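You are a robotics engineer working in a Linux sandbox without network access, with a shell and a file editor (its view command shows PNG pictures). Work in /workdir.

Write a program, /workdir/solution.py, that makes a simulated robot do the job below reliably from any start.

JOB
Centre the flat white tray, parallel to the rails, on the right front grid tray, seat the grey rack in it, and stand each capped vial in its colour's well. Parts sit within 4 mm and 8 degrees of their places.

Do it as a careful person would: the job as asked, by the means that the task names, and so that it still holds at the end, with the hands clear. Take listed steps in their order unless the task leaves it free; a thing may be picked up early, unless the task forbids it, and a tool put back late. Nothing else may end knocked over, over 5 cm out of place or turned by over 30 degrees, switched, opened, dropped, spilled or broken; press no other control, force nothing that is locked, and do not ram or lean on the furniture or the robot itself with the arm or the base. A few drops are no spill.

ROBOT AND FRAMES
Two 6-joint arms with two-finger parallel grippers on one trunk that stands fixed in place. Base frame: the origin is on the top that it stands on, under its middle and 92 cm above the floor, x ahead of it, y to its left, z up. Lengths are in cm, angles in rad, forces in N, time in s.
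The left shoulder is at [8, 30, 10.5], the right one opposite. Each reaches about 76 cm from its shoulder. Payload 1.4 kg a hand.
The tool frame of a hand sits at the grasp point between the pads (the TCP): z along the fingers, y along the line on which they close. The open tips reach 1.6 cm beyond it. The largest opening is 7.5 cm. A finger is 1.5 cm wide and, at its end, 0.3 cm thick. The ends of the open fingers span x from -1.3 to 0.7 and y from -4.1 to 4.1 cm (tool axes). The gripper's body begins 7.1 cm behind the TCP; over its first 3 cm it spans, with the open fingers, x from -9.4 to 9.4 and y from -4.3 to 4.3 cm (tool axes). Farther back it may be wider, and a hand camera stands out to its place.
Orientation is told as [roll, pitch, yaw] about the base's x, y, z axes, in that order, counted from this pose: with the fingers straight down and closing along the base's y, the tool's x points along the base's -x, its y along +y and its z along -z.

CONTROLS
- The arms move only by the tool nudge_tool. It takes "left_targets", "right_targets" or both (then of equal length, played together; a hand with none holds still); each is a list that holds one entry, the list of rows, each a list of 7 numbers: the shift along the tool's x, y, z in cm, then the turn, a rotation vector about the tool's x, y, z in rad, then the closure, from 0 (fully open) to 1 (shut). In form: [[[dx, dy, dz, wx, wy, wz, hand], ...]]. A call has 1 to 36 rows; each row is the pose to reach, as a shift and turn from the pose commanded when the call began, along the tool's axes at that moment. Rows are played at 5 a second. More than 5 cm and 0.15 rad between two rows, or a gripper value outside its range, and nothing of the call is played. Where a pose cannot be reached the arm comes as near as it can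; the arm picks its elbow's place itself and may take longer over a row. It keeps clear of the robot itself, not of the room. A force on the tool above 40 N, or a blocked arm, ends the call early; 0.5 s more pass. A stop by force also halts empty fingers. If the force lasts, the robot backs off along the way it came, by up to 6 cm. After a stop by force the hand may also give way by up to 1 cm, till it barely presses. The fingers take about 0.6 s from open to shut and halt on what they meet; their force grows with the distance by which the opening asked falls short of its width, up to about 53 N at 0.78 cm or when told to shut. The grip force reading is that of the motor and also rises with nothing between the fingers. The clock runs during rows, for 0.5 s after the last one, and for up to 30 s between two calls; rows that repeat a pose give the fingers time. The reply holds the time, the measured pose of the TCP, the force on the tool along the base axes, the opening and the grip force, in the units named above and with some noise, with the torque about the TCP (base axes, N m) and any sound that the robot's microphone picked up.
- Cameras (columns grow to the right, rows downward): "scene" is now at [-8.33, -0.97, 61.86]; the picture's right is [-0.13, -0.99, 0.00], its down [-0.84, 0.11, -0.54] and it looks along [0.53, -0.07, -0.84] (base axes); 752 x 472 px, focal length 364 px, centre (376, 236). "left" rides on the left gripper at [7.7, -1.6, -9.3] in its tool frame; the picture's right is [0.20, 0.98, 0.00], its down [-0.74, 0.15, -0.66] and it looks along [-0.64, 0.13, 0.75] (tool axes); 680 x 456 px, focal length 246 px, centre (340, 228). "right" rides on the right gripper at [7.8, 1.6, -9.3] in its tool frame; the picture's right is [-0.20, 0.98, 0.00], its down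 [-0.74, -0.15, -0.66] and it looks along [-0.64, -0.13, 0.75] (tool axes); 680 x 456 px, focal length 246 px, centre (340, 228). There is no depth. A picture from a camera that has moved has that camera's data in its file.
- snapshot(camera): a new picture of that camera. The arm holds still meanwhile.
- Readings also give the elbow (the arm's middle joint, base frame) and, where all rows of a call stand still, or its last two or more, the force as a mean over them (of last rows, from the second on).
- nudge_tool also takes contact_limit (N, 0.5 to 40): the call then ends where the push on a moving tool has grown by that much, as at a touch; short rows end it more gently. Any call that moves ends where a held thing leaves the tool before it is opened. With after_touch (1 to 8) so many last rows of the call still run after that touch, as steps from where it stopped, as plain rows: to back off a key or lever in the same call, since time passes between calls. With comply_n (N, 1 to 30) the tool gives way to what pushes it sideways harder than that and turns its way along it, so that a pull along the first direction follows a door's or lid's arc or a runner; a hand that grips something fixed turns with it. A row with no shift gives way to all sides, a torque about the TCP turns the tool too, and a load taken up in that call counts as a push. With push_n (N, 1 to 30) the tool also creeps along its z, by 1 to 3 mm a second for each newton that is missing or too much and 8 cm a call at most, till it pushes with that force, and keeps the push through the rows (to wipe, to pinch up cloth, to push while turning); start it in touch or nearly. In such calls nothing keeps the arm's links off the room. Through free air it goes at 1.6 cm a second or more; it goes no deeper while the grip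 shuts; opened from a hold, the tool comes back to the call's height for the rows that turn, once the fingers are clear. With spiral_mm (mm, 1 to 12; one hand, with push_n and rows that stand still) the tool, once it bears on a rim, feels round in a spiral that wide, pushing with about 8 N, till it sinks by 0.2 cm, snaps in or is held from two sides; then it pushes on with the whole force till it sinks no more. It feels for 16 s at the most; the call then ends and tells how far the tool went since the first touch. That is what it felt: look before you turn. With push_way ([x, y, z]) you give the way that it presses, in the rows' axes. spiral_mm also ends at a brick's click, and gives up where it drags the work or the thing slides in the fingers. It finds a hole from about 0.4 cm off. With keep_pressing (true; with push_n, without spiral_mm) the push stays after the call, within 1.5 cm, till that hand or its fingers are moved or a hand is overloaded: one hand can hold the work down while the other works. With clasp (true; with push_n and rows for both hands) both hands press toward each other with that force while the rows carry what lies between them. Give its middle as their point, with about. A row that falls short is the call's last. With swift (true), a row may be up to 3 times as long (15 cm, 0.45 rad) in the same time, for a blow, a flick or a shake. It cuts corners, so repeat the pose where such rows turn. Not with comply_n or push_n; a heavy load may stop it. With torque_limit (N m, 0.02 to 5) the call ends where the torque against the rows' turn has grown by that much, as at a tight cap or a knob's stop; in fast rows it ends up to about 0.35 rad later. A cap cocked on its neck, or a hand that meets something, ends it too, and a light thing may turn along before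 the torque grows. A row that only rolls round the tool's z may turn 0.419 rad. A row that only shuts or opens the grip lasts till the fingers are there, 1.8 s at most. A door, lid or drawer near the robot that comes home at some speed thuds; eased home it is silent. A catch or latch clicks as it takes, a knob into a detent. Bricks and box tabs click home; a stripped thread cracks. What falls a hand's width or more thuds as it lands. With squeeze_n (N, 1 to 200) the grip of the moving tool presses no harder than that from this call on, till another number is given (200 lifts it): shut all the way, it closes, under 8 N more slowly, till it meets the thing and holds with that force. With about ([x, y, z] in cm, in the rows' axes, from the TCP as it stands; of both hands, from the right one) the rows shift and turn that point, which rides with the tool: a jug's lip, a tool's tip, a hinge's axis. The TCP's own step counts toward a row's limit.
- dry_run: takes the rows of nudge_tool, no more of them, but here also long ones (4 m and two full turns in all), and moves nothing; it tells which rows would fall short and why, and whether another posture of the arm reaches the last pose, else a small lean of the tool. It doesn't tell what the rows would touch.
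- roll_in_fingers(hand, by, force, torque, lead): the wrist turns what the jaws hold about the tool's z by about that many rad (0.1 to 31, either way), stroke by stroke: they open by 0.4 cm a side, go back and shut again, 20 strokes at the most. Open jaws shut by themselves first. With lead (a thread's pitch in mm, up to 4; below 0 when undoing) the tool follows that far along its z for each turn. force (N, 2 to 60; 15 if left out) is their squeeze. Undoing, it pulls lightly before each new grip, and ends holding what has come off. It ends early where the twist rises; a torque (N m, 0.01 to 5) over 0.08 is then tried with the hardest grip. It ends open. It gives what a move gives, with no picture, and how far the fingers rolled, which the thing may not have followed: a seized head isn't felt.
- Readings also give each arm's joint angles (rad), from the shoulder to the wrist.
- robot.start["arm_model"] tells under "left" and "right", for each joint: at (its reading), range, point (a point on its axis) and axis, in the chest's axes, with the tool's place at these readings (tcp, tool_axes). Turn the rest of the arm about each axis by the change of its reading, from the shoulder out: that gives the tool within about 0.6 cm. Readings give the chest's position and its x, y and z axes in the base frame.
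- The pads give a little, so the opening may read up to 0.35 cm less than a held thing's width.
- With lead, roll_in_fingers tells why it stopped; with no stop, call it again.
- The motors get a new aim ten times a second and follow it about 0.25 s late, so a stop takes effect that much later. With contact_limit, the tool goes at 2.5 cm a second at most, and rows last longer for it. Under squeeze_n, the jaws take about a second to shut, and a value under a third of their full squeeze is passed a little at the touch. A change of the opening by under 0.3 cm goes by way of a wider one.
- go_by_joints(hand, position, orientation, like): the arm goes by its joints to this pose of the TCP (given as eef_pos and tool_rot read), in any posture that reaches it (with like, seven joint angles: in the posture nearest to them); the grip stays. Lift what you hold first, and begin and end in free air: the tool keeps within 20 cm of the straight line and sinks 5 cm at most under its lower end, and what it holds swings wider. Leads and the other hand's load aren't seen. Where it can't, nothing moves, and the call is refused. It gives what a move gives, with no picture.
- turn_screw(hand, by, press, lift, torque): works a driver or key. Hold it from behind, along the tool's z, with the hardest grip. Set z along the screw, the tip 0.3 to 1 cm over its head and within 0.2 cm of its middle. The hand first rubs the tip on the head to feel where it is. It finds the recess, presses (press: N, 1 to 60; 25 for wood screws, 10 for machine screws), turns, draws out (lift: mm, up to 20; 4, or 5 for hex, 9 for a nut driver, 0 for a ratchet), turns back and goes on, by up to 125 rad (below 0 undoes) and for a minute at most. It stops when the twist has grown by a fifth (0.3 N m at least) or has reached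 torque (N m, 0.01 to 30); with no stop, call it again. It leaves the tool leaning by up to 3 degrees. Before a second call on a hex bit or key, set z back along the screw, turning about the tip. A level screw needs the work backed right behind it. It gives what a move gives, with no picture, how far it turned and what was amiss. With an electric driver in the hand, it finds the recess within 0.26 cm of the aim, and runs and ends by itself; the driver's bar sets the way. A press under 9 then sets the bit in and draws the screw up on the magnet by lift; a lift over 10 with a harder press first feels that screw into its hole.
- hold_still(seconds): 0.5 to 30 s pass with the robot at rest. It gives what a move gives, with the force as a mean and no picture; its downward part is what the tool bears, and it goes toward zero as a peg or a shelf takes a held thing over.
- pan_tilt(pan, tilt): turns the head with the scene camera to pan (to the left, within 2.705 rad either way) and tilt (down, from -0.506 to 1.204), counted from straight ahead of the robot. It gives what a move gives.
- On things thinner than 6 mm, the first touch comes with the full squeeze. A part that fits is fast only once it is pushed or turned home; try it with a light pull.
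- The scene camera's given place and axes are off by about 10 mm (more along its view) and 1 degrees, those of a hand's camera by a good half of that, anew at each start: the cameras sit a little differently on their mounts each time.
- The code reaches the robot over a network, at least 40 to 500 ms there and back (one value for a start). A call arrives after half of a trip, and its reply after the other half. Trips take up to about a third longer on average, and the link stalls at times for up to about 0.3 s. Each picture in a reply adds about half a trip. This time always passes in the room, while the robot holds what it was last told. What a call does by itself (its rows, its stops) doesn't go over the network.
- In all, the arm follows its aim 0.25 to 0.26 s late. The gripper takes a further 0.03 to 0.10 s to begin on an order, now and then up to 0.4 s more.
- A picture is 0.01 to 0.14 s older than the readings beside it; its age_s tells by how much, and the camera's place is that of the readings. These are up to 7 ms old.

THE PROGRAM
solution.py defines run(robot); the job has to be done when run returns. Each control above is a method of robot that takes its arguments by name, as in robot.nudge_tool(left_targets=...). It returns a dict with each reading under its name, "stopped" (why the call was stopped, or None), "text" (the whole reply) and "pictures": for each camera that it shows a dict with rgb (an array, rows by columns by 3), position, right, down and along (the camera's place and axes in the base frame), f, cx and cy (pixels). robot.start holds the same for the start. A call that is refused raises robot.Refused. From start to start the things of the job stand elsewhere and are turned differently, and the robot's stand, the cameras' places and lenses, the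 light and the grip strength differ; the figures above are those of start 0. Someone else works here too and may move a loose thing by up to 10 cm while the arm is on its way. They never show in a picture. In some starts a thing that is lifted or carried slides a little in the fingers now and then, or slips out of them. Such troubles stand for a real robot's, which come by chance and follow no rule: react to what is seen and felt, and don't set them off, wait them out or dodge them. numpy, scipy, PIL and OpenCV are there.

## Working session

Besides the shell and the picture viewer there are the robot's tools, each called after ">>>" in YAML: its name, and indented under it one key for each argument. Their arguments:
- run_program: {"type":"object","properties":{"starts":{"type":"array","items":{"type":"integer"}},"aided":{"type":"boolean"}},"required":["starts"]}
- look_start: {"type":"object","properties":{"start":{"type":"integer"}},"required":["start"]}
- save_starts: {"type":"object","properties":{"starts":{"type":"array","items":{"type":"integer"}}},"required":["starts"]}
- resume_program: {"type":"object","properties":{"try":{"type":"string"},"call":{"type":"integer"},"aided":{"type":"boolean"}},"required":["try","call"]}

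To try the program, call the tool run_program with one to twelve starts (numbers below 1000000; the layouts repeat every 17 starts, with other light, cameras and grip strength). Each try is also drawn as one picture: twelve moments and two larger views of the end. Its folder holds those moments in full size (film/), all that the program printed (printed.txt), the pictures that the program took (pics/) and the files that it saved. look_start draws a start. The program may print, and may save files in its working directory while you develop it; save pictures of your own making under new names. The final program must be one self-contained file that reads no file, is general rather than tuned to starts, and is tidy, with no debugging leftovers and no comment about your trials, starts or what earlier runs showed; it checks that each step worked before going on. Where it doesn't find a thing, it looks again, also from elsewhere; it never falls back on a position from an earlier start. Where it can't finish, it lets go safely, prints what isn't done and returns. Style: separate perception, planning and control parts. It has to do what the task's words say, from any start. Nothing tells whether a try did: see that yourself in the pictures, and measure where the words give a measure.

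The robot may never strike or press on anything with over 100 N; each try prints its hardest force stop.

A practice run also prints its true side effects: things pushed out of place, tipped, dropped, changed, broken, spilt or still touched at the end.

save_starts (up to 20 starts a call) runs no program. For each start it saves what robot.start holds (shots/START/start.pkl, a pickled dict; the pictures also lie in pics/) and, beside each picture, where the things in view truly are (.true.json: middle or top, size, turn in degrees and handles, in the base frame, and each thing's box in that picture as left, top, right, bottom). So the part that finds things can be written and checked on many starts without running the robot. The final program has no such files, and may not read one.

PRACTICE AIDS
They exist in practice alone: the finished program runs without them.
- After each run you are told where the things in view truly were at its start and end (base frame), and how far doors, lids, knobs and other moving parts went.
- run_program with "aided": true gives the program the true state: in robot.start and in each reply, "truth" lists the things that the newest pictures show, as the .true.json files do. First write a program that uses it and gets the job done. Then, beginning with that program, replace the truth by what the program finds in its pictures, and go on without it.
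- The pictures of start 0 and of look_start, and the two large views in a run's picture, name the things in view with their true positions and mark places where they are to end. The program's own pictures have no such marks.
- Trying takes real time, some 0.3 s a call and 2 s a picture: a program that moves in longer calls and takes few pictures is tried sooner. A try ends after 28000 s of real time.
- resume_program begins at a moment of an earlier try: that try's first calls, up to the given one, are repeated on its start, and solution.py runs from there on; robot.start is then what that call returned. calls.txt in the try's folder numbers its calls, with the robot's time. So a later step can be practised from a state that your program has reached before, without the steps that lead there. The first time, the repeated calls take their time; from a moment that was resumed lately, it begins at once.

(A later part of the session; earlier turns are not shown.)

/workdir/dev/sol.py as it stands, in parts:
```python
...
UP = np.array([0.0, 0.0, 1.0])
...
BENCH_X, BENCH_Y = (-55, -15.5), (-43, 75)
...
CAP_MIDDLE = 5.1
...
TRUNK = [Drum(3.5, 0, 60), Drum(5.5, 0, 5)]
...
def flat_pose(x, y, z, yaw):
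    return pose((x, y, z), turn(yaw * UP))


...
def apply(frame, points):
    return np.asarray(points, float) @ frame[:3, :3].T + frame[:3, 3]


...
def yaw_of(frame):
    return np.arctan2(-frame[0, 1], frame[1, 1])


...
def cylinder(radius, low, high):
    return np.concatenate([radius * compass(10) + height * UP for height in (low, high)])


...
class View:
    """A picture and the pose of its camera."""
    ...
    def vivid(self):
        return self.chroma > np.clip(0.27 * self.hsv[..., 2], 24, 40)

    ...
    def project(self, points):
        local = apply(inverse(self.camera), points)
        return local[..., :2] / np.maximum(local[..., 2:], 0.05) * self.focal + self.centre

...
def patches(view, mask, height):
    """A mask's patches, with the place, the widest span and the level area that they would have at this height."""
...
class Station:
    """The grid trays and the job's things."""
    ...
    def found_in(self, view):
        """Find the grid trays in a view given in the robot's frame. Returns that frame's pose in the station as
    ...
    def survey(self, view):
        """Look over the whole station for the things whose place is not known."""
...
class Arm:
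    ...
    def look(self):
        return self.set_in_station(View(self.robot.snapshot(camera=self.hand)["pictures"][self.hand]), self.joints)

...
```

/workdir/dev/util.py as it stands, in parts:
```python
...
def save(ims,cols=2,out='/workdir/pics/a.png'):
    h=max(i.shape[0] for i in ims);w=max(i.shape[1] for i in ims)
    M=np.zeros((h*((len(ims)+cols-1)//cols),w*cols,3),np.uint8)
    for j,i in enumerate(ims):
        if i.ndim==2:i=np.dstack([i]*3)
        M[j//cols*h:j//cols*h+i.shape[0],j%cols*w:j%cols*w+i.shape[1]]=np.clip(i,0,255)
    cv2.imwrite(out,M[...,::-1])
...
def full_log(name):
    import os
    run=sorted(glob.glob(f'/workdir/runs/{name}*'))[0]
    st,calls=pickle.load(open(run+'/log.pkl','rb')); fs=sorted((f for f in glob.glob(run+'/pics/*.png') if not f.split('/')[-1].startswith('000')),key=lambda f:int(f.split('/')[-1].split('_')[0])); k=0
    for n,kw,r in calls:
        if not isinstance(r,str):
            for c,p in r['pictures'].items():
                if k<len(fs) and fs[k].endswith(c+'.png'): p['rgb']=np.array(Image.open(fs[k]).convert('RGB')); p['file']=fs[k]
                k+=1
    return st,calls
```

>>> run_program:
  starts: [41,42,43,44,46,47,48,49,50,34,52,62]
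  aided: true

```text
start 41: the program ran to its end; ended at 1227 s after 715 calls; force stops 0; side effects: none; picture: runs/024_start41/film.png
truly, at the start (base frame, cm): flat white tray middle [46.3, -37.0, 0.9], turned -90.0 degrees; grey sample rack middle [23.6, -30.8, 1.2], turned -101.0 degrees; green-capped vial middle [13.4, 21.4, 2.6], turned -71.0 degrees; red-capped vial middle [16.2, 7.0, 2.6], turned 176.0 degrees; purple-capped vial middle [19.0, 14.5, 2.6], turned -102.0 degrees; yellow-capped vial middle [15.6, 2.2, 2.6], turned -93.0 degrees; blue-capped vial middle [25.5, -7.6, 2.6], turned -112.0 degrees; orange-capped vial middle [23.4, 6.0, 2.6], turned -1.0 degrees; lane stop peg middle [37.0, 40.5, 0.8], slid to 0.0 (shut 0.0, open 2.5); left grid tray middle [46.6, 14.6, 1.4], turned -90.0 degrees; central grid tray middle [46.6, -7.6, 1.4], turned -90.0 degrees; glass vial middle [64.3, 33.1, 1.9], turned -151.0 degrees; glass vial middle [64.3, 36.3, 1.9], turned 172.0 degrees; glass vial middle [64.3, 39.6, 1.9], turned 135.0 degrees; glass vial middle [67.9, 33.1, 1.9], turned 71.0 degrees; glass vial middle [67.9, 36.3, 1.9], turned 34.0 degrees
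truly, at the end (base frame, cm): flat white tray middle [46.6, -7.6, 3.7], turned -90.0 degrees; grey sample rack middle [46.6, -7.8, 4.5], turned -90.0 degrees; green-capped vial middle [46.6, -10.1, 6.7], turned 157.0 degrees; red-capped vial middle [46.6, 3.5, 6.7], turned -94.0 degrees; purple-capped vial middle [46.6, -19.1, 6.7], turned -27.0 degrees; yellow-capped vial middle [46.5, -5.5, 6.7], turned -64.0 degrees; blue-capped vial middle [46.5, -14.5, 6.7], turned -97.0 degrees; orange-capped vial middle [46.6, -1.1, 6.7], turned 59.0 degrees; infeed switch middle [17.8, -57.5, 7.1], turned to 0.0 degrees (shut 0.0, open 60.0); outfeed switch middle [17.8, -66.0, 7.1], turned to 0.0 degrees (shut 0.0, open 60.0); main switch middle [25.2, -57.5, 7.1], turned to 60.0 degrees (shut 0.0, open 60.0); fill button middle [25.2, -66.0, 6.8], slid to -0.0 (shut 0.0, open 0.4); turntable switch middle [17.8, -74.4, 7.1], turned to 0.0 degrees (shut 0.0, open 60.0); glass vial middle [6.0, -67.0, 2.4], turned -102.0 degrees; rubber stopper middle [5.2, -56.7, 0.9], turned -90.0 degrees; rubber stopper middle [4.4, -54.1, 0.9], turned -90.0 degrees
truly, parts that move: lane stop peg slides from 0 (shut) to 25 (open) mm: 0 at the start, 0 to 0 on the way, 0 at the end; main switch turns from 0 (shut) to 60 (open) degrees: 60 at the start, 60 to 60 on the way, 60 at the end; infeed switch turns from 0 (shut) to 60 (open) degrees: 0 at the start, 0 to 0 on the way, 0 at the end; outfeed switch turns from 0 (shut) to 60 (open) degrees: 0 at the start, 0 to 0 on the way, 0 at the end; fill button slides from 0 (shut) to 4 (open) mm: -0 at the start, -0 to -0 on the way, -0 at the end; turntable switch turns from 0 (shut) to 60 (open) degrees: 0 at the start, 0 to 0 on the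 way, 0 at the end
359 Setback: the right arm would meet the robot's own body
567 Setback: the right arm would meet the robot's own body
593 Setback: the right arm would meet the robot's own body

start 42: the program ran to its end; ended at 881 s after 561 calls; force stops 0; side effects: none; picture: runs/024_start42/film.png
truly, at the start (base frame, cm): flat white tray middle [46.3, -42.0, 0.9], turned -90.0 degrees; grey sample rack middle [22.4, -32.5, 1.2], turned -102.0 degrees; green-capped vial middle [8.9, 11.0, 2.6], turned -72.0 degrees; red-capped vial middle [26.0, 7.4, 2.6], turned -110.0 degrees; purple-capped vial middle [25.3, 17.8, 2.6], turned -94.0 degrees; yellow-capped vial middle [16.2, -4.6, 2.6], turned -70.0 degrees; blue-capped vial middle [22.9, -5.3, 2.6], turned -89.0 degrees; orange-capped vial middle [22.7, -11.3, 2.6], turned -55.0 degrees; lane stop peg middle [37.0, 35.5, 0.8], slid to 0.0 (shut 0.0, open 2.5); central grid tray middle [46.6, -12.6, 1.4], turned -90.0 degrees; left grid tray middle [46.6, 9.6, 1.4], turned -90.0 degrees; glass vial middle [64.3, 28.1, 1.9], turned -151.0 degrees; glass vial middle [64.3, 31.3, 1.9], turned 172.0 degrees; glass vial middle [64.3, 34.6, 1.9], turned 135.0 degrees; glass vial middle [67.9, 28.1, 1.9], turned 71.0 degrees; glass vial middle [67.9, 31.3, 1.9], turned 34.0 degrees
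truly, at the end (base frame, cm): flat white tray middle [46.7, -12.7, 3.7], turned -90.0 degrees; grey sample rack middle [46.7, -12.7, 4.5], turned -90.0 degrees; green-capped vial middle [46.7, -15.0, 6.7], turned -11.0 degrees; red-capped vial middle [46.6, -1.4, 6.7], turned -47.0 degrees; purple-capped vial middle [46.8, -23.9, 6.7], turned -49.0 degrees; yellow-capped vial middle [46.7, -10.5, 6.7], turned -26.0 degrees; blue-capped vial middle [46.8, -19.5, 6.7], turned -13.0 degrees; orange-capped vial middle [46.6, -6.0, 6.7], turned -56.0 degrees; infeed switch middle [17.8, -62.5, 7.1], turned to 0.0 degrees (shut 0.0, open 60.0); outfeed switch middle [17.8, -71.0, 7.1], turned to 0.0 degrees (shut 0.0, open 60.0); main switch middle [25.2, -62.5, 7.1], turned to 60.0 degrees (shut 0.0, open 60.0); rubber stopper middle [5.2, -61.7, 0.9], turned -90.0 degrees; fill button middle [25.2, -71.0, 6.8], slid to -0.0 (shut 0.0, open 0.4); rubber stopper middle [4.4, -59.1, 0.9], turned -90.0 degrees; rubber stopper middle [3.0, -63.3, 0.9], turned -90.0 degrees; steel dish middle [3.0, -61.0, 0.9], turned -90.0 degrees
truly, parts that move: lane stop peg slides from 0 (shut) to 25 (open) mm: 0 at the start, 0 to 0 on the way, 0 at the end; infeed switch turns from 0 (shut) to 60 (open) degrees: 0 at the start, 0 to 0 on the way, 0 at the end; outfeed switch turns from 0 (shut) to 60 (open) degrees: 0 at the start, 0 to 0 on the way, 0 at the end; main switch turns from 0 (shut) to 60 (open) degrees: 60 at the start, 60 to 60 on the way, 60 at the end; fill button slides from 0 (shut) to 4 (open) mm: -0 at the start, -0 to -0 on the way, -0 at the end; turntable switch turns from 0 (shut) to 60 (open) degrees: 0 at the start, 0 to 0 on the way, 0 at the end
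106 Setback: it was gone when the hand came
189 Setback: things had moved when the hand came

start 43: the program ran to its end; ended at 1119 s after 595 calls; force stops 0; side effects: none; picture: runs/024_start43/film.png
truly, at the start (base frame, cm): flat white tray middle [46.3, -32.0, 0.9], turned -90.0 degrees; grey sample rack middle [19.3, -21.3, 1.2], turned -98.0 degrees; green-capped vial middle [11.2, 15.5, 2.6], turned -78.0 degrees; red-capped vial middle [19.7, 22.2, 2.6], turned -76.0 degrees; purple-capped vial middle [25.5, 27.7, 2.6], turned -70.0 degrees; yellow-capped vial middle [27.1, -0.1, 2.6], turned 168.0 degrees; blue-capped vial middle [21.1, 12.8, 2.6], turned -90.0 degrees; orange-capped vial middle [19.5, 7.1, 2.6], turned -123.0 degrees; left grid tray middle [46.6, 19.6, 1.4], turned -90.0 degrees; lane stop peg middle [37.0, 45.5, 0.8], slid to 0.0 (shut 0.0, open 2.5); main switch middle [25.2, -52.5, 7.1], turned to 60.0 degrees (shut 0.0, open 60.0); glass vial middle [64.3, 38.1, 1.9], turned -151.0 degrees; glass vial middle [64.3, 41.3, 1.9], turned 172.0 degrees; central grid tray middle [46.6, -2.6, 1.4], turned -90.0 degrees; glass vial middle [67.9, 38.1, 1.9], turned 71.0 degrees; glass vial middle [67.9, 41.3, 1.9], turned 34.0 degrees
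truly, at the end (base frame, cm): flat white tray middle [46.7, -2.4, 3.7], turned -90.0 degrees; grey sample rack middle [46.7, -2.6, 4.5], turned -90.0 degrees; green-capped vial middle [46.7, -4.9, 6.7], turned -18.0 degrees; red-capped vial middle [46.6, 8.7, 6.7], turned 14.0 degrees; purple-capped vial middle [46.8, -13.9, 6.7], turned -70.0 degrees; yellow-capped vial middle [46.7, -0.4, 6.7], turned -132.0 degrees; blue-capped vial middle [46.7, -9.4, 6.7], turned -14.0 degrees; orange-capped vial middle [46.7, 4.1, 6.7], turned -123.0 degrees; outfeed switch middle [17.8, -61.0, 7.1], turned to 0.0 degrees (shut 0.0, open 60.0); infeed switch middle [17.8, -52.5, 7.1], turned to 0.0 degrees (shut 0.0, open 60.0); turntable switch middle [17.8, -69.4, 7.1], turned to 0.0 degrees (shut 0.0, open 60.0); fill button middle [25.2, -61.0, 6.8], slid to -0.0 (shut 0.0, open 0.4); main switch middle [25.2, -52.5, 7.1], turned to 60.0 degrees (shut 0.0, open 60.0); glass vial middle [6.0, -62.0, 2.4], turned -102.0 degrees; reset button middle [25.2, -69.4, 6.8], slid to -0.0 (shut 0.0, open 0.4); glass vial middle [4.0, -68.0, 2.4], turned -65.0 degrees
truly, parts that move: lane stop peg slides from 0 (shut) to 25 (open) mm: 0 at the start, 0 to 0 on the way, 0 at the end; main switch turns from 0 (shut) to 60 (open) degrees: 60 at the start, 60 to 60 on the way, 60 at the end; infeed switch turns from 0 (shut) to 60 (open) degrees: 0 at the start, 0 to 0 on the way, 0 at the end; fill button slides from 0 (shut) to 4 (open) mm: -0 at the start, -0 to -0 on the way, -0 at the end; outfeed switch turns from 0 (shut) to 60 (open) degrees: 0 at the start, 0 to 0 on the way, 0 at the end; turntable switch turns from 0 (shut) to 60 (open) degrees: 0 at the start, 0 to 0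 on the way, 0 at the end; reset button slides from 0 (shut) to 4 (open) mm: -0 at the start, -0 to -0 on the way, -0 at the end; light switch turns from 0 (shut) to 60 (open) degrees: 60 at the start, 60 to 60 on the way, 60 at the end
408 Setback: no hand can take it from where it is
487 Setback: no hand can take it from where it is
510 Setback: the left arm has no way there
524 Setback: no hand can take it from where it is

start 44: the program ran to its end; ended at 895 s after 538 calls; force stops 0; side effects: none; picture: runs/024_start44/film.png
truly, at the start (base frame, cm): flat white tray middle [46.3, -22.0, 0.9], turned -90.0 degrees; grey sample rack middle [14.6, -1.1, 1.2], turned -86.0 degrees; red-capped vial middle [15.0, 18.2, 2.6], turned 124.0 degrees; purple-capped vial middle [24.9, 28.4, 2.6], turned -82.0 degrees; yellow-capped vial middle [23.1, 21.8, 2.6], turned -67.0 degrees; blue-capped vial middle [24.4, 3.7, 2.6], turned -67.0 degrees; orange-capped vial middle [24.5, 9.8, 2.6], turned -85.0 degrees; left grid tray middle [46.6, 29.6, 1.4], turned -90.0 degrees; main switch middle [25.2, -42.5, 7.1], turned to 60.0 degrees (shut 0.0, open 60.0); central grid tray middle [46.6, 7.4, 1.4], turned -90.0 degrees; infeed switch middle [17.8, -42.5, 7.1], turned to 0.0 degrees (shut 0.0, open 60.0); fill button middle [25.2, -51.0, 6.8], slid to -0.0 (shut 0.0, open 0.4); lane stop peg middle [37.0, 55.5, 0.8], slid to 0.0 (shut 0.0, open 2.5); outfeed switch middle [17.8, -51.0, 7.1], turned to 0.0 degrees (shut 0.0, open 60.0); reset button middle [25.2, -59.4, 6.8], slid to -0.0 (shut 0.0, open 0.4); glass vial middle [64.3, 51.3, 1.9], turned 172.0 degrees
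truly, at the end (base frame, cm): flat white tray middle [46.7, 7.4, 3.7], turned -90.0 degrees; grey sample rack middle [46.6, 7.4, 4.5], turned -90.0 degrees; green-capped vial middle [46.6, 5.2, 6.7], turned 66.0 degrees; red-capped vial middle [46.5, 18.7, 6.7], turned -118.0 degrees; purple-capped vial middle [46.7, -3.9, 6.7], turned -36.0 degrees; yellow-capped vial middle [46.5, 9.7, 6.7], turned -21.0 degrees; blue-capped vial middle [46.7, 0.6, 6.7], turned 23.0 degrees; orange-capped vial middle [46.5, 14.2, 6.7], turned -174.0 degrees; turntable switch middle [17.8, -59.4, 7.1], turned to 0.0 degrees (shut 0.0, open 60.0); outfeed switch middle [17.8, -51.0, 7.1], turned to 0.0 degrees (shut 0.0, open 60.0); light switch middle [17.8, -67.9, 7.1], turned to 60.0 degrees (shut 0.0, open 60.0); reset button middle [25.2, -59.4, 6.8], slid to -0.0 (shut 0.0, open 0.4); emergency stop button middle [25.2, -67.9, 8.8], slid to 0.0 (shut 0.0, open 0.8); fill button middle [25.2, -51.0, 6.8], slid to -0.0 (shut 0.0, open 0.4); infeed switch middle [17.8, -42.5, 7.1], turned to 0.0 degrees (shut 0.0, open 60.0); glass vial middle [6.0, -64.0, 2.4], turned -28.0 degrees
truly, parts that move: main switch turns from 0 (shut) to 60 (open) degrees: 60 at the start, 60 to 60 on the way, 60 at the end; infeed switch turns from 0 (shut) to 60 (open) degrees: 0 at the start, 0 to 0 on the way, 0 at the end; fill button slides from 0 (shut) to 4 (open) mm: -0 at the start, -0 to -0 on the way, -0 at the end; lane stop peg slides from 0 (shut) to 25 (open) mm: 0 at the start, 0 to 0 on the way, 0 at the end; outfeed switch turns from 0 (shut) to 60 (open) degrees: 0 at the start, 0 to 0 on the way, 0 at the end; reset button slides from 0 (shut) to 4 (open) mm: -0 at the start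, -0 to -0 on the way, -0 at the end; turntable switch turns from 0 (shut) to 60 (open) degrees: 0 at the start, 0 to 0 on the way, 0 at the end; light switch turns from 0 (shut) to 60 (open) degrees: 60 at the start, 60 to 60 on the way, 60 at the end
382 Setback: no hand can take it from where it is
473 Setback: no hand can take it from where it is

start 46: the program ran to its end; ended at 1300 s after 665 calls; force stops 0; side effects: none; picture: runs/024_start46/film.png
truly, at the start (base frame, cm): flat white tray middle [46.3, -42.0, 0.9], turned -90.0 degrees; grey sample rack middle [26.3, -28.4, 1.2], turned -90.0 degrees; green-capped vial middle [25.0, 24.3, 2.6], turned 122.0 degrees; red-capped vial middle [21.3, 11.6, 2.6], turned -103.0 degrees; purple-capped vial middle [16.4, -0.7, 2.6], turned -107.0 degrees; yellow-capped vial middle [15.7, -10.3, 2.6], turned -85.0 degrees; blue-capped vial middle [26.5, 3.9, 2.6], turned -60.0 degrees; orange-capped vial middle [25.8, -9.9, 2.6], turned -114.0 degrees; lane stop peg middle [37.0, 35.5, 0.8], slid to 0.0 (shut 0.0, open 2.5); central grid tray middle [46.6, -12.6, 1.4], turned -90.0 degrees; left grid tray middle [46.6, 9.6, 1.4], turned -90.0 degrees; glass vial middle [64.3, 28.1, 1.9], turned -151.0 degrees; glass vial middle [64.3, 31.3, 1.9], turned 172.0 degrees; glass vial middle [64.3, 34.6, 1.9], turned 135.0 degrees; glass vial middle [67.9, 28.1, 1.9], turned 71.0 degrees; glass vial middle [67.9, 31.3, 1.9], turned 34.0 degrees
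truly, at the end (base frame, cm): flat white tray middle [46.6, -12.4, 3.7], turned -90.0 degrees; grey sample rack middle [46.6, -12.6, 4.5], turned -90.0 degrees; green-capped vial middle [46.6, -14.8, 6.7], turned 123.0 degrees; red-capped vial middle [46.6, -1.3, 6.7], turned -103.0 degrees; purple-capped vial middle [46.7, -23.9, 6.7], turned -107.0 degrees; yellow-capped vial middle [46.5, -10.4, 6.7], turned 6.0 degrees; blue-capped vial middle [26.5, 3.9, 2.6], turned -60.0 degrees; orange-capped vial middle [46.5, -5.9, 6.7], turned -39.0 degrees; infeed switch middle [17.8, -62.5, 7.1], turned to 0.0 degrees (shut 0.0, open 60.0); main switch middle [25.2, -62.5, 7.1], turned to 60.0 degrees (shut 0.0, open 60.0); outfeed switch middle [17.8, -71.0, 7.1], turned to 0.0 degrees (shut 0.0, open 60.0); fill button middle [25.2, -71.0, 6.8], slid to -0.0 (shut 0.0, open 0.4); rubber stopper middle [5.2, -61.7, 0.9], turned -90.0 degrees; rubber stopper middle [4.4, -59.1, 0.9], turned -90.0 degrees; steel dish middle [3.0, -61.0, 0.9], turned -90.0 degrees; rubber stopper middle [3.0, -63.3, 0.9], turned -90.0 degrees
truly, parts that move: lane stop peg slides from 0 (shut) to 25 (open) mm: 0 at the start, 0 to 0 on the way, 0 at the end; infeed switch turns from 0 (shut) to 60 (open) degrees: 0 at the start, 0 to 0 on the way, 0 at the end; main switch turns from 0 (shut) to 60 (open) degrees: 60 at the start, 60 to 60 on the way, 60 at the end; outfeed switch turns from 0 (shut) to 60 (open) degrees: 0 at the start, 0 to 0 on the way, 0 at the end; fill button slides from 0 (shut) to 4 (open) mm: -0 at the start, -0 to -0 on the way, -0 at the end
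436 Setback: it was gone when the hand came
495 Setback: it was gone when the hand came
514 Setback: it was gone when the hand came
539 Setback: it was gone when the hand came
558 Setback: it was gone when the hand came
577 Setback: it was gone when the hand came
599 Setback: it was gone when the hand came
618 Setback: it was gone when the hand came
637 Setback: it was gone when the hand came
659 Setback: it was gone when the hand came
665 Not done: the blue vial is not in its place.

start 47: the program ran to its end; ended at 952 s after 558 calls; force stops 0; side effects: none; picture: runs/024_start47/film.png
truly, at the start (base frame, cm): flat white tray middle [41.3, -47.0, 0.9], turned -90.0 degrees; grey sample rack middle [17.9, -37.2, 1.2], turned -104.0 degrees; green-capped vial middle [10.3, 11.4, 2.6], turned -139.0 degrees; red-capped vial middle [21.3, 12.5, 2.6], turned -78.0 degrees; purple-capped vial middle [14.9, 1.3, 2.6], turned -2.0 degrees; yellow-capped vial middle [21.7, -3.4, 2.6], turned -70.0 degrees; blue-capped vial middle [10.7, -17.2, 2.6], turned -117.0 degrees; orange-capped vial middle [14.4, -5.0, 2.6], turned -77.0 degrees; lane stop peg middle [32.0, 30.5, 0.8], slid to 0.0 (shut 0.0, open 2.5); central grid tray middle [41.6, -17.6, 1.4], turned -90.0 degrees; glass vial middle [59.3, 29.6, 1.9], turned 135.0 degrees; glass vial middle [59.3, 26.3, 1.9], turned 172.0 degrees; glass vial middle [59.3, 23.1, 1.9], turned -151.0 degrees; glass vial middle [62.9, 29.6, 1.9], turned -3.0 degrees; glass vial middle [62.9, 26.3, 1.9], turned 34.0 degrees; glass vial middle [62.9, 23.1, 1.9], turned 71.0 degrees
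truly, at the end (base frame, cm): flat white tray middle [41.7, -17.6, 3.7], turned -90.0 degrees; grey sample rack middle [41.7, -17.8, 4.5], turned -90.0 degrees; green-capped vial middle [41.7, -20.1, 6.7], turned -139.0 degrees; red-capped vial middle [41.7, -6.6, 6.7], turned -63.0 degrees; purple-capped vial middle [41.6, -29.1, 6.7], turned -122.0 degrees; yellow-capped vial middle [41.7, -15.6, 6.7], turned 21.0 degrees; blue-capped vial middle [41.6, -24.6, 6.7], turned 123.0 degrees; orange-capped vial middle [41.7, -11.2, 6.7], turned -2.0 degrees; infeed switch middle [12.8, -67.5, 7.1], turned to 0.0 degrees (shut 0.0, open 60.0); main switch middle [20.2, -67.5, 7.1], turned to 60.0 degrees (shut 0.0, open 60.0); outfeed switch middle [12.8, -76.0, 7.1], turned to 0.0 degrees (shut 0.0, open 60.0); lane stop peg middle [32.0, 30.5, 0.8], slid to 0.0 (shut 0.0, open 2.5); fill button middle [20.2, -76.0, 6.8], slid to -0.0 (shut 0.0, open 0.4); rubber stopper middle [-0.6, -64.1, 0.9], turned -90.0 degrees; rubber stopper middle [0.2, -66.7, 0.9], turned -90.0 degrees; steel dish middle [-2.0, -66.0, 0.9], turned -90.0 degrees
truly, parts that move: lane stop peg slides from 0 (shut) to 25 (open) mm: 0 at the start, 0 to 0 on the way, 0 at the end; infeed switch turns from 0 (shut) to 60 (open) degrees: 0 at the start, 0 to 0 on the way, 0 at the end; main switch turns from 0 (shut) to 60 (open) degrees: 60 at the start, 60 to 60 on the way, 60 at the end; outfeed switch turns from 0 (shut) to 60 (open) degrees: 0 at the start, 0 to 0 on the way, 0 at the end; fill button slides from 0 (shut) to 4 (open) mm: -0 at the start, -0 to -0 on the way, -0 at the end; turntable switch turns from 0 (shut) to 60 (open) degrees: 0 at the start, 0 to 0 on the way, 0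 at the end; reset button slides from 0 (shut) to 4 (open) mm: -0 at the start, -0 to -0 on the way, -0 at the end

start 48: the program ran to its end; ended at 915 s after 532 calls; force stops 0; side effects: none; picture: runs/024_start48/film.png
truly, at the start (base frame, cm): flat white tray middle [46.3, -47.0, 0.9], turned -90.0 degrees; grey sample rack middle [21.5, -35.1, 1.2], turned -105.0 degrees; green-capped vial middle [22.9, 19.6, 2.6], turned 10.0 degrees; red-capped vial middle [10.1, -4.8, 2.6], turned -91.0 degrees; purple-capped vial middle [24.7, 6.5, 2.6], turned -57.0 degrees; yellow-capped vial middle [22.6, 1.6, 2.6], turned -59.0 degrees; blue-capped vial middle [18.0, -5.5, 2.6], turned -106.0 degrees; orange-capped vial middle [26.3, -18.0, 2.6], turned -84.0 degrees; lane stop peg middle [37.0, 30.5, 0.8], slid to 0.0 (shut 0.0, open 2.5); central grid tray middle [46.6, -17.6, 1.4], turned -90.0 degrees; glass vial middle [64.3, 29.6, 1.9], turned 135.0 degrees; glass vial middle [64.3, 26.3, 1.9], turned 172.0 degrees; glass vial middle [64.3, 23.1, 1.9], turned -151.0 degrees; left grid tray middle [46.6, 4.6, 1.4], turned -90.0 degrees; glass vial middle [67.9, 29.6, 1.9], turned -3.0 degrees; glass vial middle [67.9, 26.3, 1.9], turned 34.0 degrees
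truly, at the end (base frame, cm): flat white tray middle [46.8, -17.6, 3.7], turned -90.0 degrees; grey sample rack middle [46.7, -17.6, 4.5], turned -90.0 degrees; green-capped vial middle [46.6, -19.9, 6.7], turned 41.0 degrees; red-capped vial middle [46.7, -6.3, 6.7], turned 103.0 degrees; purple-capped vial middle [46.7, -28.8, 6.7], turned -133.0 degrees; yellow-capped vial middle [46.6, -15.4, 6.7], turned -28.0 degrees; blue-capped vial middle [46.6, -24.4, 6.7], turned -46.0 degrees; orange-capped vial middle [46.7, -10.9, 6.7], turned -9.0 degrees; infeed switch middle [17.8, -67.5, 7.1], turned to 0.0 degrees (shut 0.0, open 60.0); main switch middle [25.2, -67.5, 7.1], turned to 60.0 degrees (shut 0.0, open 60.0); rubber stopper middle [4.4, -64.1, 0.9], turned -90.0 degrees; outfeed switch middle [17.8, -76.0, 7.1], turned to 0.0 degrees (shut 0.0, open 60.0); rubber stopper middle [5.2, -66.7, 0.9], turned -90.0 degrees; lane stop peg middle [37.0, 30.5, 0.8], slid to 0.0 (shut 0.0, open 2.5); steel dish middle [3.0, -66.0, 0.9], turned -90.0 degrees; rubber stopper middle [1.6, -64.1, 0.9], turned -90.0 degrees
truly, parts that move: lane stop peg slides from 0 (shut) to 25 (open) mm: 0 at the start, 0 to 0 on the way, 0 at the end; infeed switch turns from 0 (shut) to 60 (open) degrees: 0 at the start, 0 to 0 on the way, 0 at the end; main switch turns from 0 (shut) to 60 (open) degrees: 60 at the start, 60 to 60 on the way, 60 at the end; outfeed switch turns from 0 (shut) to 60 (open) degrees: 0 at the start, 0 to 0 on the way, 0 at the end

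start 49: the program ran to its end; ended at 1221 s after 650 calls; force stops 0; side effects: none; picture: runs/024_start49/film.png
truly, at the start (base frame, cm): flat white tray middle [46.3, -62.0, 0.9], turned -90.0 degrees; grey sample rack middle [18.8, -46.3, 1.2], turned -69.0 degrees; green-capped vial middle [9.9, -14.1, 2.6], turned 20.0 degrees; red-capped vial middle [19.8, -2.7, 2.6], turned -119.0 degrees; purple-capped vial middle [20.7, -8.2, 2.6], turned -117.0 degrees; yellow-capped vial middle [15.4, -20.7, 2.6], turned -78.0 degrees; blue-capped vial middle [20.7, -16.9, 2.6], turned -103.0 degrees; orange-capped vial middle [17.1, -25.9, 2.6], turned -100.0 degrees; central grid tray middle [46.6, -32.6, 1.4], turned -90.0 degrees; lane stop peg middle [37.0, 15.5, 0.8], slid to 0.0 (shut 0.0, open 2.5); left grid tray middle [46.6, -10.4, 1.4], turned -90.0 degrees; glass vial middle [64.3, 14.6, 1.9], turned 135.0 degrees; glass vial middle [64.3, 11.3, 1.9], turned 172.0 degrees; glass vial middle [67.9, 14.6, 1.9], turned -3.0 degrees; glass vial middle [64.3, 8.1, 1.9], turned -151.0 degrees; glass vial middle [67.9, 11.3, 1.9], turned 34.0 degrees
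truly, at the end (base frame, cm): flat white tray middle [46.9, -32.7, 3.7], turned -90.0 degrees; grey sample rack middle [47.0, -32.7, 4.5], turned -89.0 degrees; green-capped vial middle [47.1, -34.9, 6.7], turned 141.0 degrees; red-capped vial middle [46.8, -21.5, 6.7], turned -119.0 degrees; purple-capped vial middle [47.2, -43.9, 6.7], turned 169.0 degrees; yellow-capped vial middle [47.0, -30.5, 6.7], turned 72.0 degrees; blue-capped vial middle [47.1, -39.5, 6.7], turned 92.0 degrees; orange-capped vial middle [47.0, -26.0, 6.7], turned -145.0 degrees; lane stop peg middle [37.0, 15.5, 0.8], slid to 0.0 (shut 0.0, open 2.5); infeed switch middle [17.8, -82.5, 7.1], turned to 0.0 degrees (shut 0.0, open 60.0); main switch middle [25.2, -82.5, 7.1], turned to 60.0 degrees (shut 0.0, open 60.0); rubber stopper middle [4.4, -79.1, 0.9], turned -90.0 degrees; rubber stopper middle [1.6, -79.1, 0.9], turned -90.0 degrees; rubber stopper middle [5.2, -81.7, 0.9], turned -90.0 degrees; steel dish middle [3.0, -81.0, 0.9], turned -90.0 degrees; rubber stopper middle [0.8, -81.7, 0.9], turned -90.0 degrees
truly, parts that move: lane stop peg slides from 0 (shut) to 25 (open) mm: 0 at the start, 0 to 0 on the way, 0 at the end; infeed switch turns from 0 (shut) to 60 (open) degrees: 0 at the start, 0 to 0 on the way, 0 at the end; main switch turns from 0 (shut) to 60 (open) degrees: 60 at the start, 60 to 60 on the way, 60 at the end; outfeed switch turns from 0 (shut) to 60 (open) degrees: 0 at the start, 0 to 0 on the way, 0 at the end
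266 Setback: the right arm did not get there: stopped in row 20 (right hand): the held thing left the tool; the commanded pose is now the measured one

start 50: the program ran to its end; ended at 874 s after 563 calls; force stops 0; side effects: none; picture: runs/024_start50/film.png
truly, at the start (base frame, cm): flat white tray middle [46.3, -22.0, 0.9], turned -90.0 degrees; grey sample rack middle [16.3, -6.1, 1.2], turned -120.0 degrees; red-capped vial middle [23.1, 31.9, 2.6], turned -56.0 degrees; purple-capped vial middle [11.0, 17.0, 2.6], turned -78.0 degrees; yellow-capped vial middle [17.9, 22.6, 2.6], turned -60.0 degrees; blue-capped vial middle [22.9, 20.6, 2.6], turned -154.0 degrees; orange-capped vial middle [19.8, 15.3, 2.6], turned -59.0 degrees; left grid tray middle [46.6, 29.6, 1.4], turned -90.0 degrees; central grid tray middle [46.6, 7.4, 1.4], turned -90.0 degrees; lane stop peg middle [37.0, 55.5, 0.8], slid to 0.0 (shut 0.0, open 2.5); outfeed switch middle [17.8, -51.0, 7.1], turned to 0.0 degrees (shut 0.0, open 60.0); reset button middle [25.2, -59.4, 6.8], slid to -0.0 (shut 0.0, open 0.4); glass vial middle [64.3, 51.3, 1.9], turned 172.0 degrees; glass vial middle [64.3, 54.6, 1.9], turned 135.0 degrees; turntable switch middle [17.8, -59.4, 7.1], turned to 0.0 degrees (shut 0.0, open 60.0); glass vial middle [67.9, 51.3, 1.9], turned 34.0 degrees
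truly, at the end (base frame, cm): flat white tray middle [46.7, 7.4, 3.7], turned -90.0 degrees; grey sample rack middle [46.7, 7.5, 4.5], turned -90.0 degrees; green-capped vial middle [46.7, 5.3, 6.7], turned 120.0 degrees; red-capped vial middle [46.6, 18.7, 6.7], turned 33.0 degrees; purple-capped vial middle [46.7, -3.8, 6.7], turned -137.0 degrees; yellow-capped vial middle [46.7, 9.8, 6.7], turned 165.0 degrees; blue-capped vial middle [46.7, 0.7, 6.7], turned -153.0 degrees; orange-capped vial middle [46.7, 14.3, 6.7], turned -180.0 degrees; turntable switch middle [17.8, -59.4, 7.1], turned to 0.0 degrees (shut 0.0, open 60.0); light switch middle [17.8, -67.9, 7.1], turned to 60.0 degrees (shut 0.0, open 60.0); outfeed switch middle [17.8, -51.0, 7.1], turned to 0.0 degrees (shut 0.0, open 60.0); reset button middle [25.2, -59.4, 6.8], slid to -0.0 (shut 0.0, open 0.4); emergency stop button middle [25.2, -67.9, 8.8], slid to 0.0 (shut 0.0, open 0.8); glass vial middle [6.0, -64.0, 2.4], turned -28.0 degrees; glass vial middle [4.0, -58.0, 2.4], turned -65.0 degrees; glass vial middle [6.0, -52.0, 2.4], turned -102.0 degrees
truly, parts that move: lane stop peg slides from 0 (shut) to 25 (open) mm: 0 at the start, 0 to 0 on the way, 0 at the end; outfeed switch turns from 0 (shut) to 60 (open) degrees: 0 at the start, 0 to 0 on the way, 0 at the end; reset button slides from 0 (shut) to 4 (open) mm: -0 at the start, -0 to -0 on the way, -0 at the end; turntable switch turns from 0 (shut) to 60 (open) degrees: 0 at the start, 0 to 0 on the way, 0 at the end; light switch turns from 0 (shut) to 60 (open) degrees: 60 at the start, 60 to 60 on the way, 60 at the end; emergency stop button slides from 0 (shut) to 8 (open) mm: 0 at the start, 0 to 0 on the way, 0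 at the end; fill button slides from 0 (shut) to 4 (open) mm: -0 at the start, -0 to -0 on the way, -0 at the end; infeed switch turns from 0 (shut) to 60 (open) degrees: 0 at the start, 0 to 0 on the way, 0 at the end
93 Setback: the right arm did not get there: stopped in row 1 (right hand): the held thing left the tool; the commanded pose is now the measured one
101 Setback: no hand can take it from where it is
502 Setback: it was lost from sight

start 34: the program ran to its end; ended at 1006 s after 534 calls; force stops 0; side effects: none; picture: runs/024_start34/film.png
truly, at the start (base frame, cm): flat white tray middle [46.3, -37.0, 0.9], turned -90.0 degrees; grey sample rack middle [19.5, -27.0, 1.2], turned -86.0 degrees; green-capped vial middle [23.3, 28.3, 2.6], turned -56.0 degrees; red-capped vial middle [17.8, 19.5, 2.6], turned -103.0 degrees; purple-capped vial middle [19.9, 11.8, 2.6], turned -72.0 degrees; yellow-capped vial middle [25.8, 19.5, 2.6], turned -112.0 degrees; blue-capped vial middle [22.7, 4.0, 2.6], turned -70.0 degrees; orange-capped vial middle [21.3, -7.4, 2.6], turned -57.0 degrees; lane stop peg middle [37.0, 40.5, 0.8], slid to 0.0 (shut 0.0, open 2.5); left grid tray middle [46.6, 14.6, 1.4], turned -90.0 degrees; central grid tray middle [46.6, -7.6, 1.4], turned -90.0 degrees; glass vial middle [64.3, 33.1, 1.9], turned -151.0 degrees; glass vial middle [64.3, 36.3, 1.9], turned 172.0 degrees; glass vial middle [64.3, 39.6, 1.9], turned 135.0 degrees; glass vial middle [67.9, 33.1, 1.9], turned 71.0 degrees; glass vial middle [67.9, 36.3, 1.9], turned 34.0 degrees
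truly, at the end (base frame, cm): flat white tray middle [46.7, -7.4, 3.7], turned -90.0 degrees; grey sample rack middle [46.7, -7.5, 4.5], turned -90.0 degrees; green-capped vial middle [46.7, -9.8, 6.7], turned -56.0 degrees; red-capped vial middle [46.8, 3.8, 6.7], turned -88.0 degrees; purple-capped vial middle [46.8, -18.7, 6.7], turned 20.0 degrees; yellow-capped vial middle [46.8, -5.3, 6.7], turned -141.0 degrees; blue-capped vial middle [46.7, -14.3, 6.7], turned 21.0 degrees; orange-capped vial middle [46.8, -0.8, 6.7], turned 17.0 degrees; infeed switch middle [17.8, -57.5, 7.1], turned to 0.0 degrees (shut 0.0, open 60.0); outfeed switch middle [17.8, -66.0, 7.1], turned to 0.0 degrees (shut 0.0, open 60.0); main switch middle [25.2, -57.5, 7.1], turned to 60.0 degrees (shut 0.0, open 60.0); rubber stopper middle [5.2, -56.7, 0.9], turned -90.0 degrees; turntable switch middle [17.8, -74.4, 7.1], turned to 0.0 degrees (shut 0.0, open 60.0); glass vial middle [6.0, -67.0, 2.4], turned -102.0 degrees; rubber stopper middle [4.4, -54.1, 0.9], turned -90.0 degrees; rubber stopper middle [3.0, -58.3, 0.9], turned -90.0 degrees
truly, parts that move: lane stop peg slides from 0 (shut) to 25 (open) mm: 0 at the start, 0 to 0 on the way, 0 at the end; main switch turns from 0 (shut) to 60 (open) degrees: 60 at the start, 60 to 60 on the way, 60 at the end; infeed switch turns from 0 (shut) to 60 (open) degrees: 0 at the start, 0 to 0 on the way, 0 at the end; outfeed switch turns from 0 (shut) to 60 (open) degrees: 0 at the start, 0 to 0 on the way, 0 at the end; fill button slides from 0 (shut) to 4 (open) mm: -0 at the start, -0 to -0 on the way, -0 at the end; turntable switch turns from 0 (shut) to 60 (open) degrees: 0 at the start, 0 to 0 on the way, 0 at the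 end; reset button slides from 0 (shut) to 4 (open) mm: -0 at the start, -0 to -0 on the way, -0 at the end

start 52: the program ran to its end; ended at 847 s after 489 calls; force stops 0; side effects: none; picture: runs/024_start52/film.png
truly, at the start (base frame, cm): flat white tray middle [41.3, -52.0, 0.9], turned -90.0 degrees; grey sample rack middle [20.1, -45.3, 1.2], turned -95.0 degrees; green-capped vial middle [18.2, 10.2, 2.6], turned -67.0 degrees; red-capped vial middle [22.1, 2.3, 2.6], turned -93.0 degrees; purple-capped vial middle [18.8, -3.0, 2.6], turned -55.0 degrees; yellow-capped vial middle [14.5, -8.0, 2.6], turned -104.0 degrees; blue-capped vial middle [19.3, -20.5, 2.6], turned -104.0 degrees; orange-capped vial middle [20.4, -14.0, 2.6], turned 133.0 degrees; central grid tray middle [41.6, -22.6, 1.4], turned -90.0 degrees; lane stop peg middle [32.0, 25.5, 0.8], slid to 0.0 (shut 0.0, open 2.5); glass vial middle [59.3, 24.6, 1.9], turned 135.0 degrees; glass vial middle [59.3, 21.3, 1.9], turned 172.0 degrees; glass vial middle [59.3, 18.1, 1.9], turned -151.0 degrees; glass vial middle [62.9, 24.6, 1.9], turned -3.0 degrees; glass vial middle [62.9, 21.3, 1.9], turned 34.0 degrees; glass vial middle [62.9, 18.1, 1.9], turned 71.0 degrees
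truly, at the end (base frame, cm): flat white tray middle [41.5, -22.7, 3.7], turned -90.0 degrees; grey sample rack middle [41.4, -22.8, 4.5], turned -89.0 degrees; green-capped vial middle [41.4, -25.1, 6.7], turned -157.0 degrees; red-capped vial middle [41.2, -11.6, 6.7], turned -93.0 degrees; purple-capped vial middle [41.5, -34.1, 6.7], turned -160.0 degrees; yellow-capped vial middle [41.3, -20.7, 6.7], turned 121.0 degrees; blue-capped vial middle [41.5, -29.7, 6.7], turned 76.0 degrees; orange-capped vial middle [41.3, -16.1, 6.7], turned 59.0 degrees; infeed switch middle [12.8, -72.5, 7.1], turned to 0.0 degrees (shut 0.0, open 60.0); main switch middle [20.2, -72.5, 7.1], turned to 60.0 degrees (shut 0.0, open 60.0); lane stop peg middle [32.0, 25.5, 0.8], slid to 0.0 (shut 0.0, open 2.5); outfeed switch middle [12.8, -81.0, 7.1], turned to 0.0 degrees (shut 0.0, open 60.0); rubber stopper middle [-0.6, -69.1, 0.9], turned -90.0 degrees; fill button middle [20.2, -81.0, 6.8], slid to -0.0 (shut 0.0, open 0.4); rubber stopper middle [0.2, -71.7, 0.9], turned -90.0 degrees; rubber stopper middle [-3.4, -69.1, 0.9], turned -90.0 degrees
truly, parts that move: lane stop peg slides from 0 (shut) to 25 (open) mm: 0 at the start, 0 to 0 on the way, 0 at the end; infeed switch turns from 0 (shut) to 60 (open) degrees: 0 at the start, 0 to 0 on the way, 0 at the end; main switch turns from 0 (shut) to 60 (open) degrees: 60 at the start, 60 to 60 on the way, 60 at the end; outfeed switch turns from 0 (shut) to 60 (open) degrees: 0 at the start, 0 to 0 on the way, 0 at the end; fill button slides from 0 (shut) to 4 (open) mm: -0 at the start, -0 to -0 on the way, -0 at the end

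start 62: the program ran to its end; ended at 1137 s after 733 calls; force stops 0; side effects: none; picture: runs/024_start62/film.png
truly, at the start (base frame, cm): flat white tray middle [41.3, -47.0, 0.9], turned -90.0 degrees; grey sample rack middle [15.9, -39.3, 1.2], turned -85.0 degrees; green-capped vial middle [10.3, -1.8, 2.6], turned -27.0 degrees; red-capped vial middle [19.3, 7.8, 2.6], turned -119.0 degrees; purple-capped vial middle [20.4, 1.3, 2.6], turned -90.0 degrees; yellow-capped vial middle [8.2, -16.3, 2.6], turned -100.0 degrees; blue-capped vial middle [14.6, -7.4, 2.6], turned -111.0 degrees; orange-capped vial middle [17.3, -16.5, 2.6], turned -128.0 degrees; lane stop peg middle [32.0, 30.5, 0.8], slid to 0.0 (shut 0.0, open 2.5); central grid tray middle [41.6, -17.6, 1.4], turned -90.0 degrees; glass vial middle [59.3, 29.6, 1.9], turned 135.0 degrees; glass vial middle [59.3, 26.3, 1.9], turned 172.0 degrees; glass vial middle [59.3, 23.1, 1.9], turned -151.0 degrees; glass vial middle [62.9, 29.6, 1.9], turned -3.0 degrees; glass vial middle [62.9, 26.3, 1.9], turned 34.0 degrees; glass vial middle [62.9, 23.1, 1.9], turned 71.0 degrees
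truly, at the end (base frame, cm): flat white tray middle [41.7, -17.5, 3.7], turned -90.0 degrees; grey sample rack middle [41.6, -17.4, 4.5], turned -90.0 degrees; green-capped vial middle [41.6, -19.6, 6.7], turned 108.0 degrees; red-capped vial middle [41.5, -6.3, 6.7], turned -103.0 degrees; purple-capped vial middle [41.8, -28.7, 6.7], turned -149.0 degrees; yellow-capped vial middle [41.6, -15.2, 6.7], turned -55.0 degrees; blue-capped vial middle [41.6, -24.2, 6.7], turned 160.0 degrees; orange-capped vial middle [41.5, -10.7, 6.7], turned 173.0 degrees; infeed switch middle [12.8, -67.5, 7.1], turned to 0.0 degrees (shut 0.0, open 60.0); main switch middle [20.2, -67.5, 7.1], turned to 60.0 degrees (shut 0.0, open 60.0); outfeed switch middle [12.8, -76.0, 7.1], turned to 0.0 degrees (shut 0.0, open 60.0); lane stop peg middle [32.0, 30.5, 0.8], slid to 0.0 (shut 0.0, open 2.5); fill button middle [20.2, -76.0, 6.8], slid to -0.0 (shut 0.0, open 0.4); rubber stopper middle [-0.6, -64.1, 0.9], turned -90.0 degrees; rubber stopper middle [0.2, -66.7, 0.9], turned -90.0 degrees; steel dish middle [-2.0, -66.0, 0.9], turned -90.0 degrees
truly, parts that move: lane stop peg slides from 0 (shut) to 25 (open) mm: 0 at the start, 0 to 0 on the way, 0 at the end; infeed switch turns from 0 (shut) to 60 (open) degrees: 0 at the start, 0 to 0 on the way, 0 at the end; main switch turns from 0 (shut) to 60 (open) degrees: 60 at the start, 60 to 60 on the way, 60 at the end; outfeed switch turns from 0 (shut) to 60 (open) degrees: 0 at the start, 0 to 0 on the way, 0 at the end; fill button slides from 0 (shut) to 4 (open) mm: -0 at the start, -0 to -0 on the way, -0 at the end
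444 Setback: the right arm would meet the robot's own body
587 Setback: the right arm would meet the robot's own body
607 Setback: the right arm did not get there: out of reach
627 Setback: the right arm would meet the robot's own body
```

```bash
cd /workdir; for r in 46 43 44; do echo == $r; awk '$1>=375' runs/024_start$r/trace.txt | grep -E "pick|!!!!|search|locate.*(blue|False)" | cut -c1-120 | head -11; done; cd dev; cat > t59.py <<'E'
from util import *
ims=[]
for name in sys.argv[1:]:
    st,calls=full_log(name); sc=[r['pictures']['scene'] for n,kw,r in calls if n=='snapshot' and kw['camera']=='scene']
    s=Station(); fr=s.found_in(View(sc[0])); robot=flat_pose(*fr[:2,3],0,yaw_of(fr))
    s.trunk=[apply(robot, cylinder(drum.radius + 1, drum.low, drum.high - 1)) for drum in TRUNK]
    v=View(sc[1]); v.camera=fr@v.camera; s.survey(v)
    im=sc[1]['rgb'].copy(); im[cv2.Canny(v.vivid().astype(np.uint8)*255,50,50)>0]=(0,255,255)
    for t in s.vials:
        u,w=(v.project(apply(t.pose,[CAP_MIDDLE*UP]))[0]).astype(int); cv2.circle(im,(int(u),int(w)),14,(255,0,255),1); cv2.putText(im,t.colour[:1],(int(u)+14,int(w)),0,.6,(255,0,255),2)
    ims.append(im[150:])
    print(name,[(p.place[:2].round(),round(p.area,1),round(p.span,1),round(p.hue),round(p.chroma)) for p in patches(v,v.vivid(),CAP_MIDDLE) if p.area>1 and BENCH_X[0]<p.place[0]<-11.6 and -43<p.place[1]<75 and 190<p.hue<245])
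save(ims,2)
E
python t59.py 024_start46 024_start43 024_start44 | sed 's/np.float64//g; s/array//g'
```

```text
== 46
389 pick right green vial 75/-30 [-0.1 -0.39] 0.0 1.6 ====
433 pick right blue vial 0/-19 [-0.4 0. ] 0.0 1.7 ====
436 locate False blue [ 8.92 -21.71 5.46 -3.86 10.74 -0. ] (0, 0.0) T [-20.2 16.5] z2.6 f0.0 y30 t0
436 !!!! Setback: it was gone when the hand came
436 search blue vial
440 locate False blue [ 8.92 -21.71 5.46 -3.86 10.74 -0. ] (0, 0.0) T [-20.2 16.5] z2.6 f0.0 y30 t0
451 locate True blue [ 7.01 -21.83 5.7 -3.86 10.77 -0. ] (32, 0.64) T [-20.2 16.5] z2.6 f0.0 y30 t0
453 pick right purple vial 45/-10 [-0.1 -0.1] 0.0 0.0 ====
492 pick right blue vial -29/-23 [-0.35 0.2 ] 0.0 0.9 ====
495 locate False blue [ 7.01 -21.83 5.7 -3.86 10.77 -0. ] (0, 0.0) T [-20.2 16.5] z2.6 f0.0 y30 t0
495 !!!! Setback: it was gone when the hand came
== 43
408 !!!! Setback: no hand can take it from where it is
408 search blue vial
433 pick right purple vial 75/-40 [-0.13 -0.5 ] 0.0 2.3 ====
487 !!!! Setback: no hand can take it from where it is
487 search blue vial
503 locate False blue [-53.46 3.97 0. 0. 0. 0. ] (0, 0.0) T [-25.6 15.4] z2.6 f0.0 y0 t0
510 !!!! Setback: the left arm has no way there
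515 search blue vial
524 !!!! Setback: no hand can take it from where it is
524 search blue vial
540 locate False blue [-53.24 4.1 0. 0. 0. 0. ] ('none', (0, 0)) T [-25.6 15.4] z2.6 f0.0 y0 t0
== 44
382 !!!! Setback: no hand can take it from where it is
382 search blue vial
396 pick left purple vial -90/-30 [0. 0.4] 0.0 0.5 ====
473 !!!! Setback: no hand can take it from where it is
473 search blue vial
489 pick right blue vial 0/-30 [-0.4 0. ] 0.0 1.0 ====
493 locate True blue [-22.21 -3.71 -0. 0.1 -0.2 -0. ] (82, 0.87) T [-22.3 -3.7] z2.6 f0.0 y23 t0
530 locate True blue [ 0.24 -6.91 4.16 -0.09 -0.52 90.55] (42, 0.79) T [ 0. -6.8] z6.7 f4.1 y113 t0
535 locate True blue [ 0.23 -6.91 4.13 -0.05 -0.48 90.55] (38, 0.7) T [ 0. -6.8] z6.7 f4.1 y113 t0
024_start46 [(([-20.,  17.]), (5.5), (2.4), 221, 84)]
024_start43 [(([-26.,  15.]), (4.6), (2.3), 218, 109), (([-48.,   3.]), (1.2), (1.9), 220, 24), (([-54.,   4.]), (3.3), (3.4), 221, 24)]
024_start44 [(([-23.,  -4.]), (4.6), (2.2), 217, 94), (([-33., -15.]), (30.6), (12.4), 221, 71), (([-53.,  -5.]), (1.2), (1.7), 223, 28)]
```

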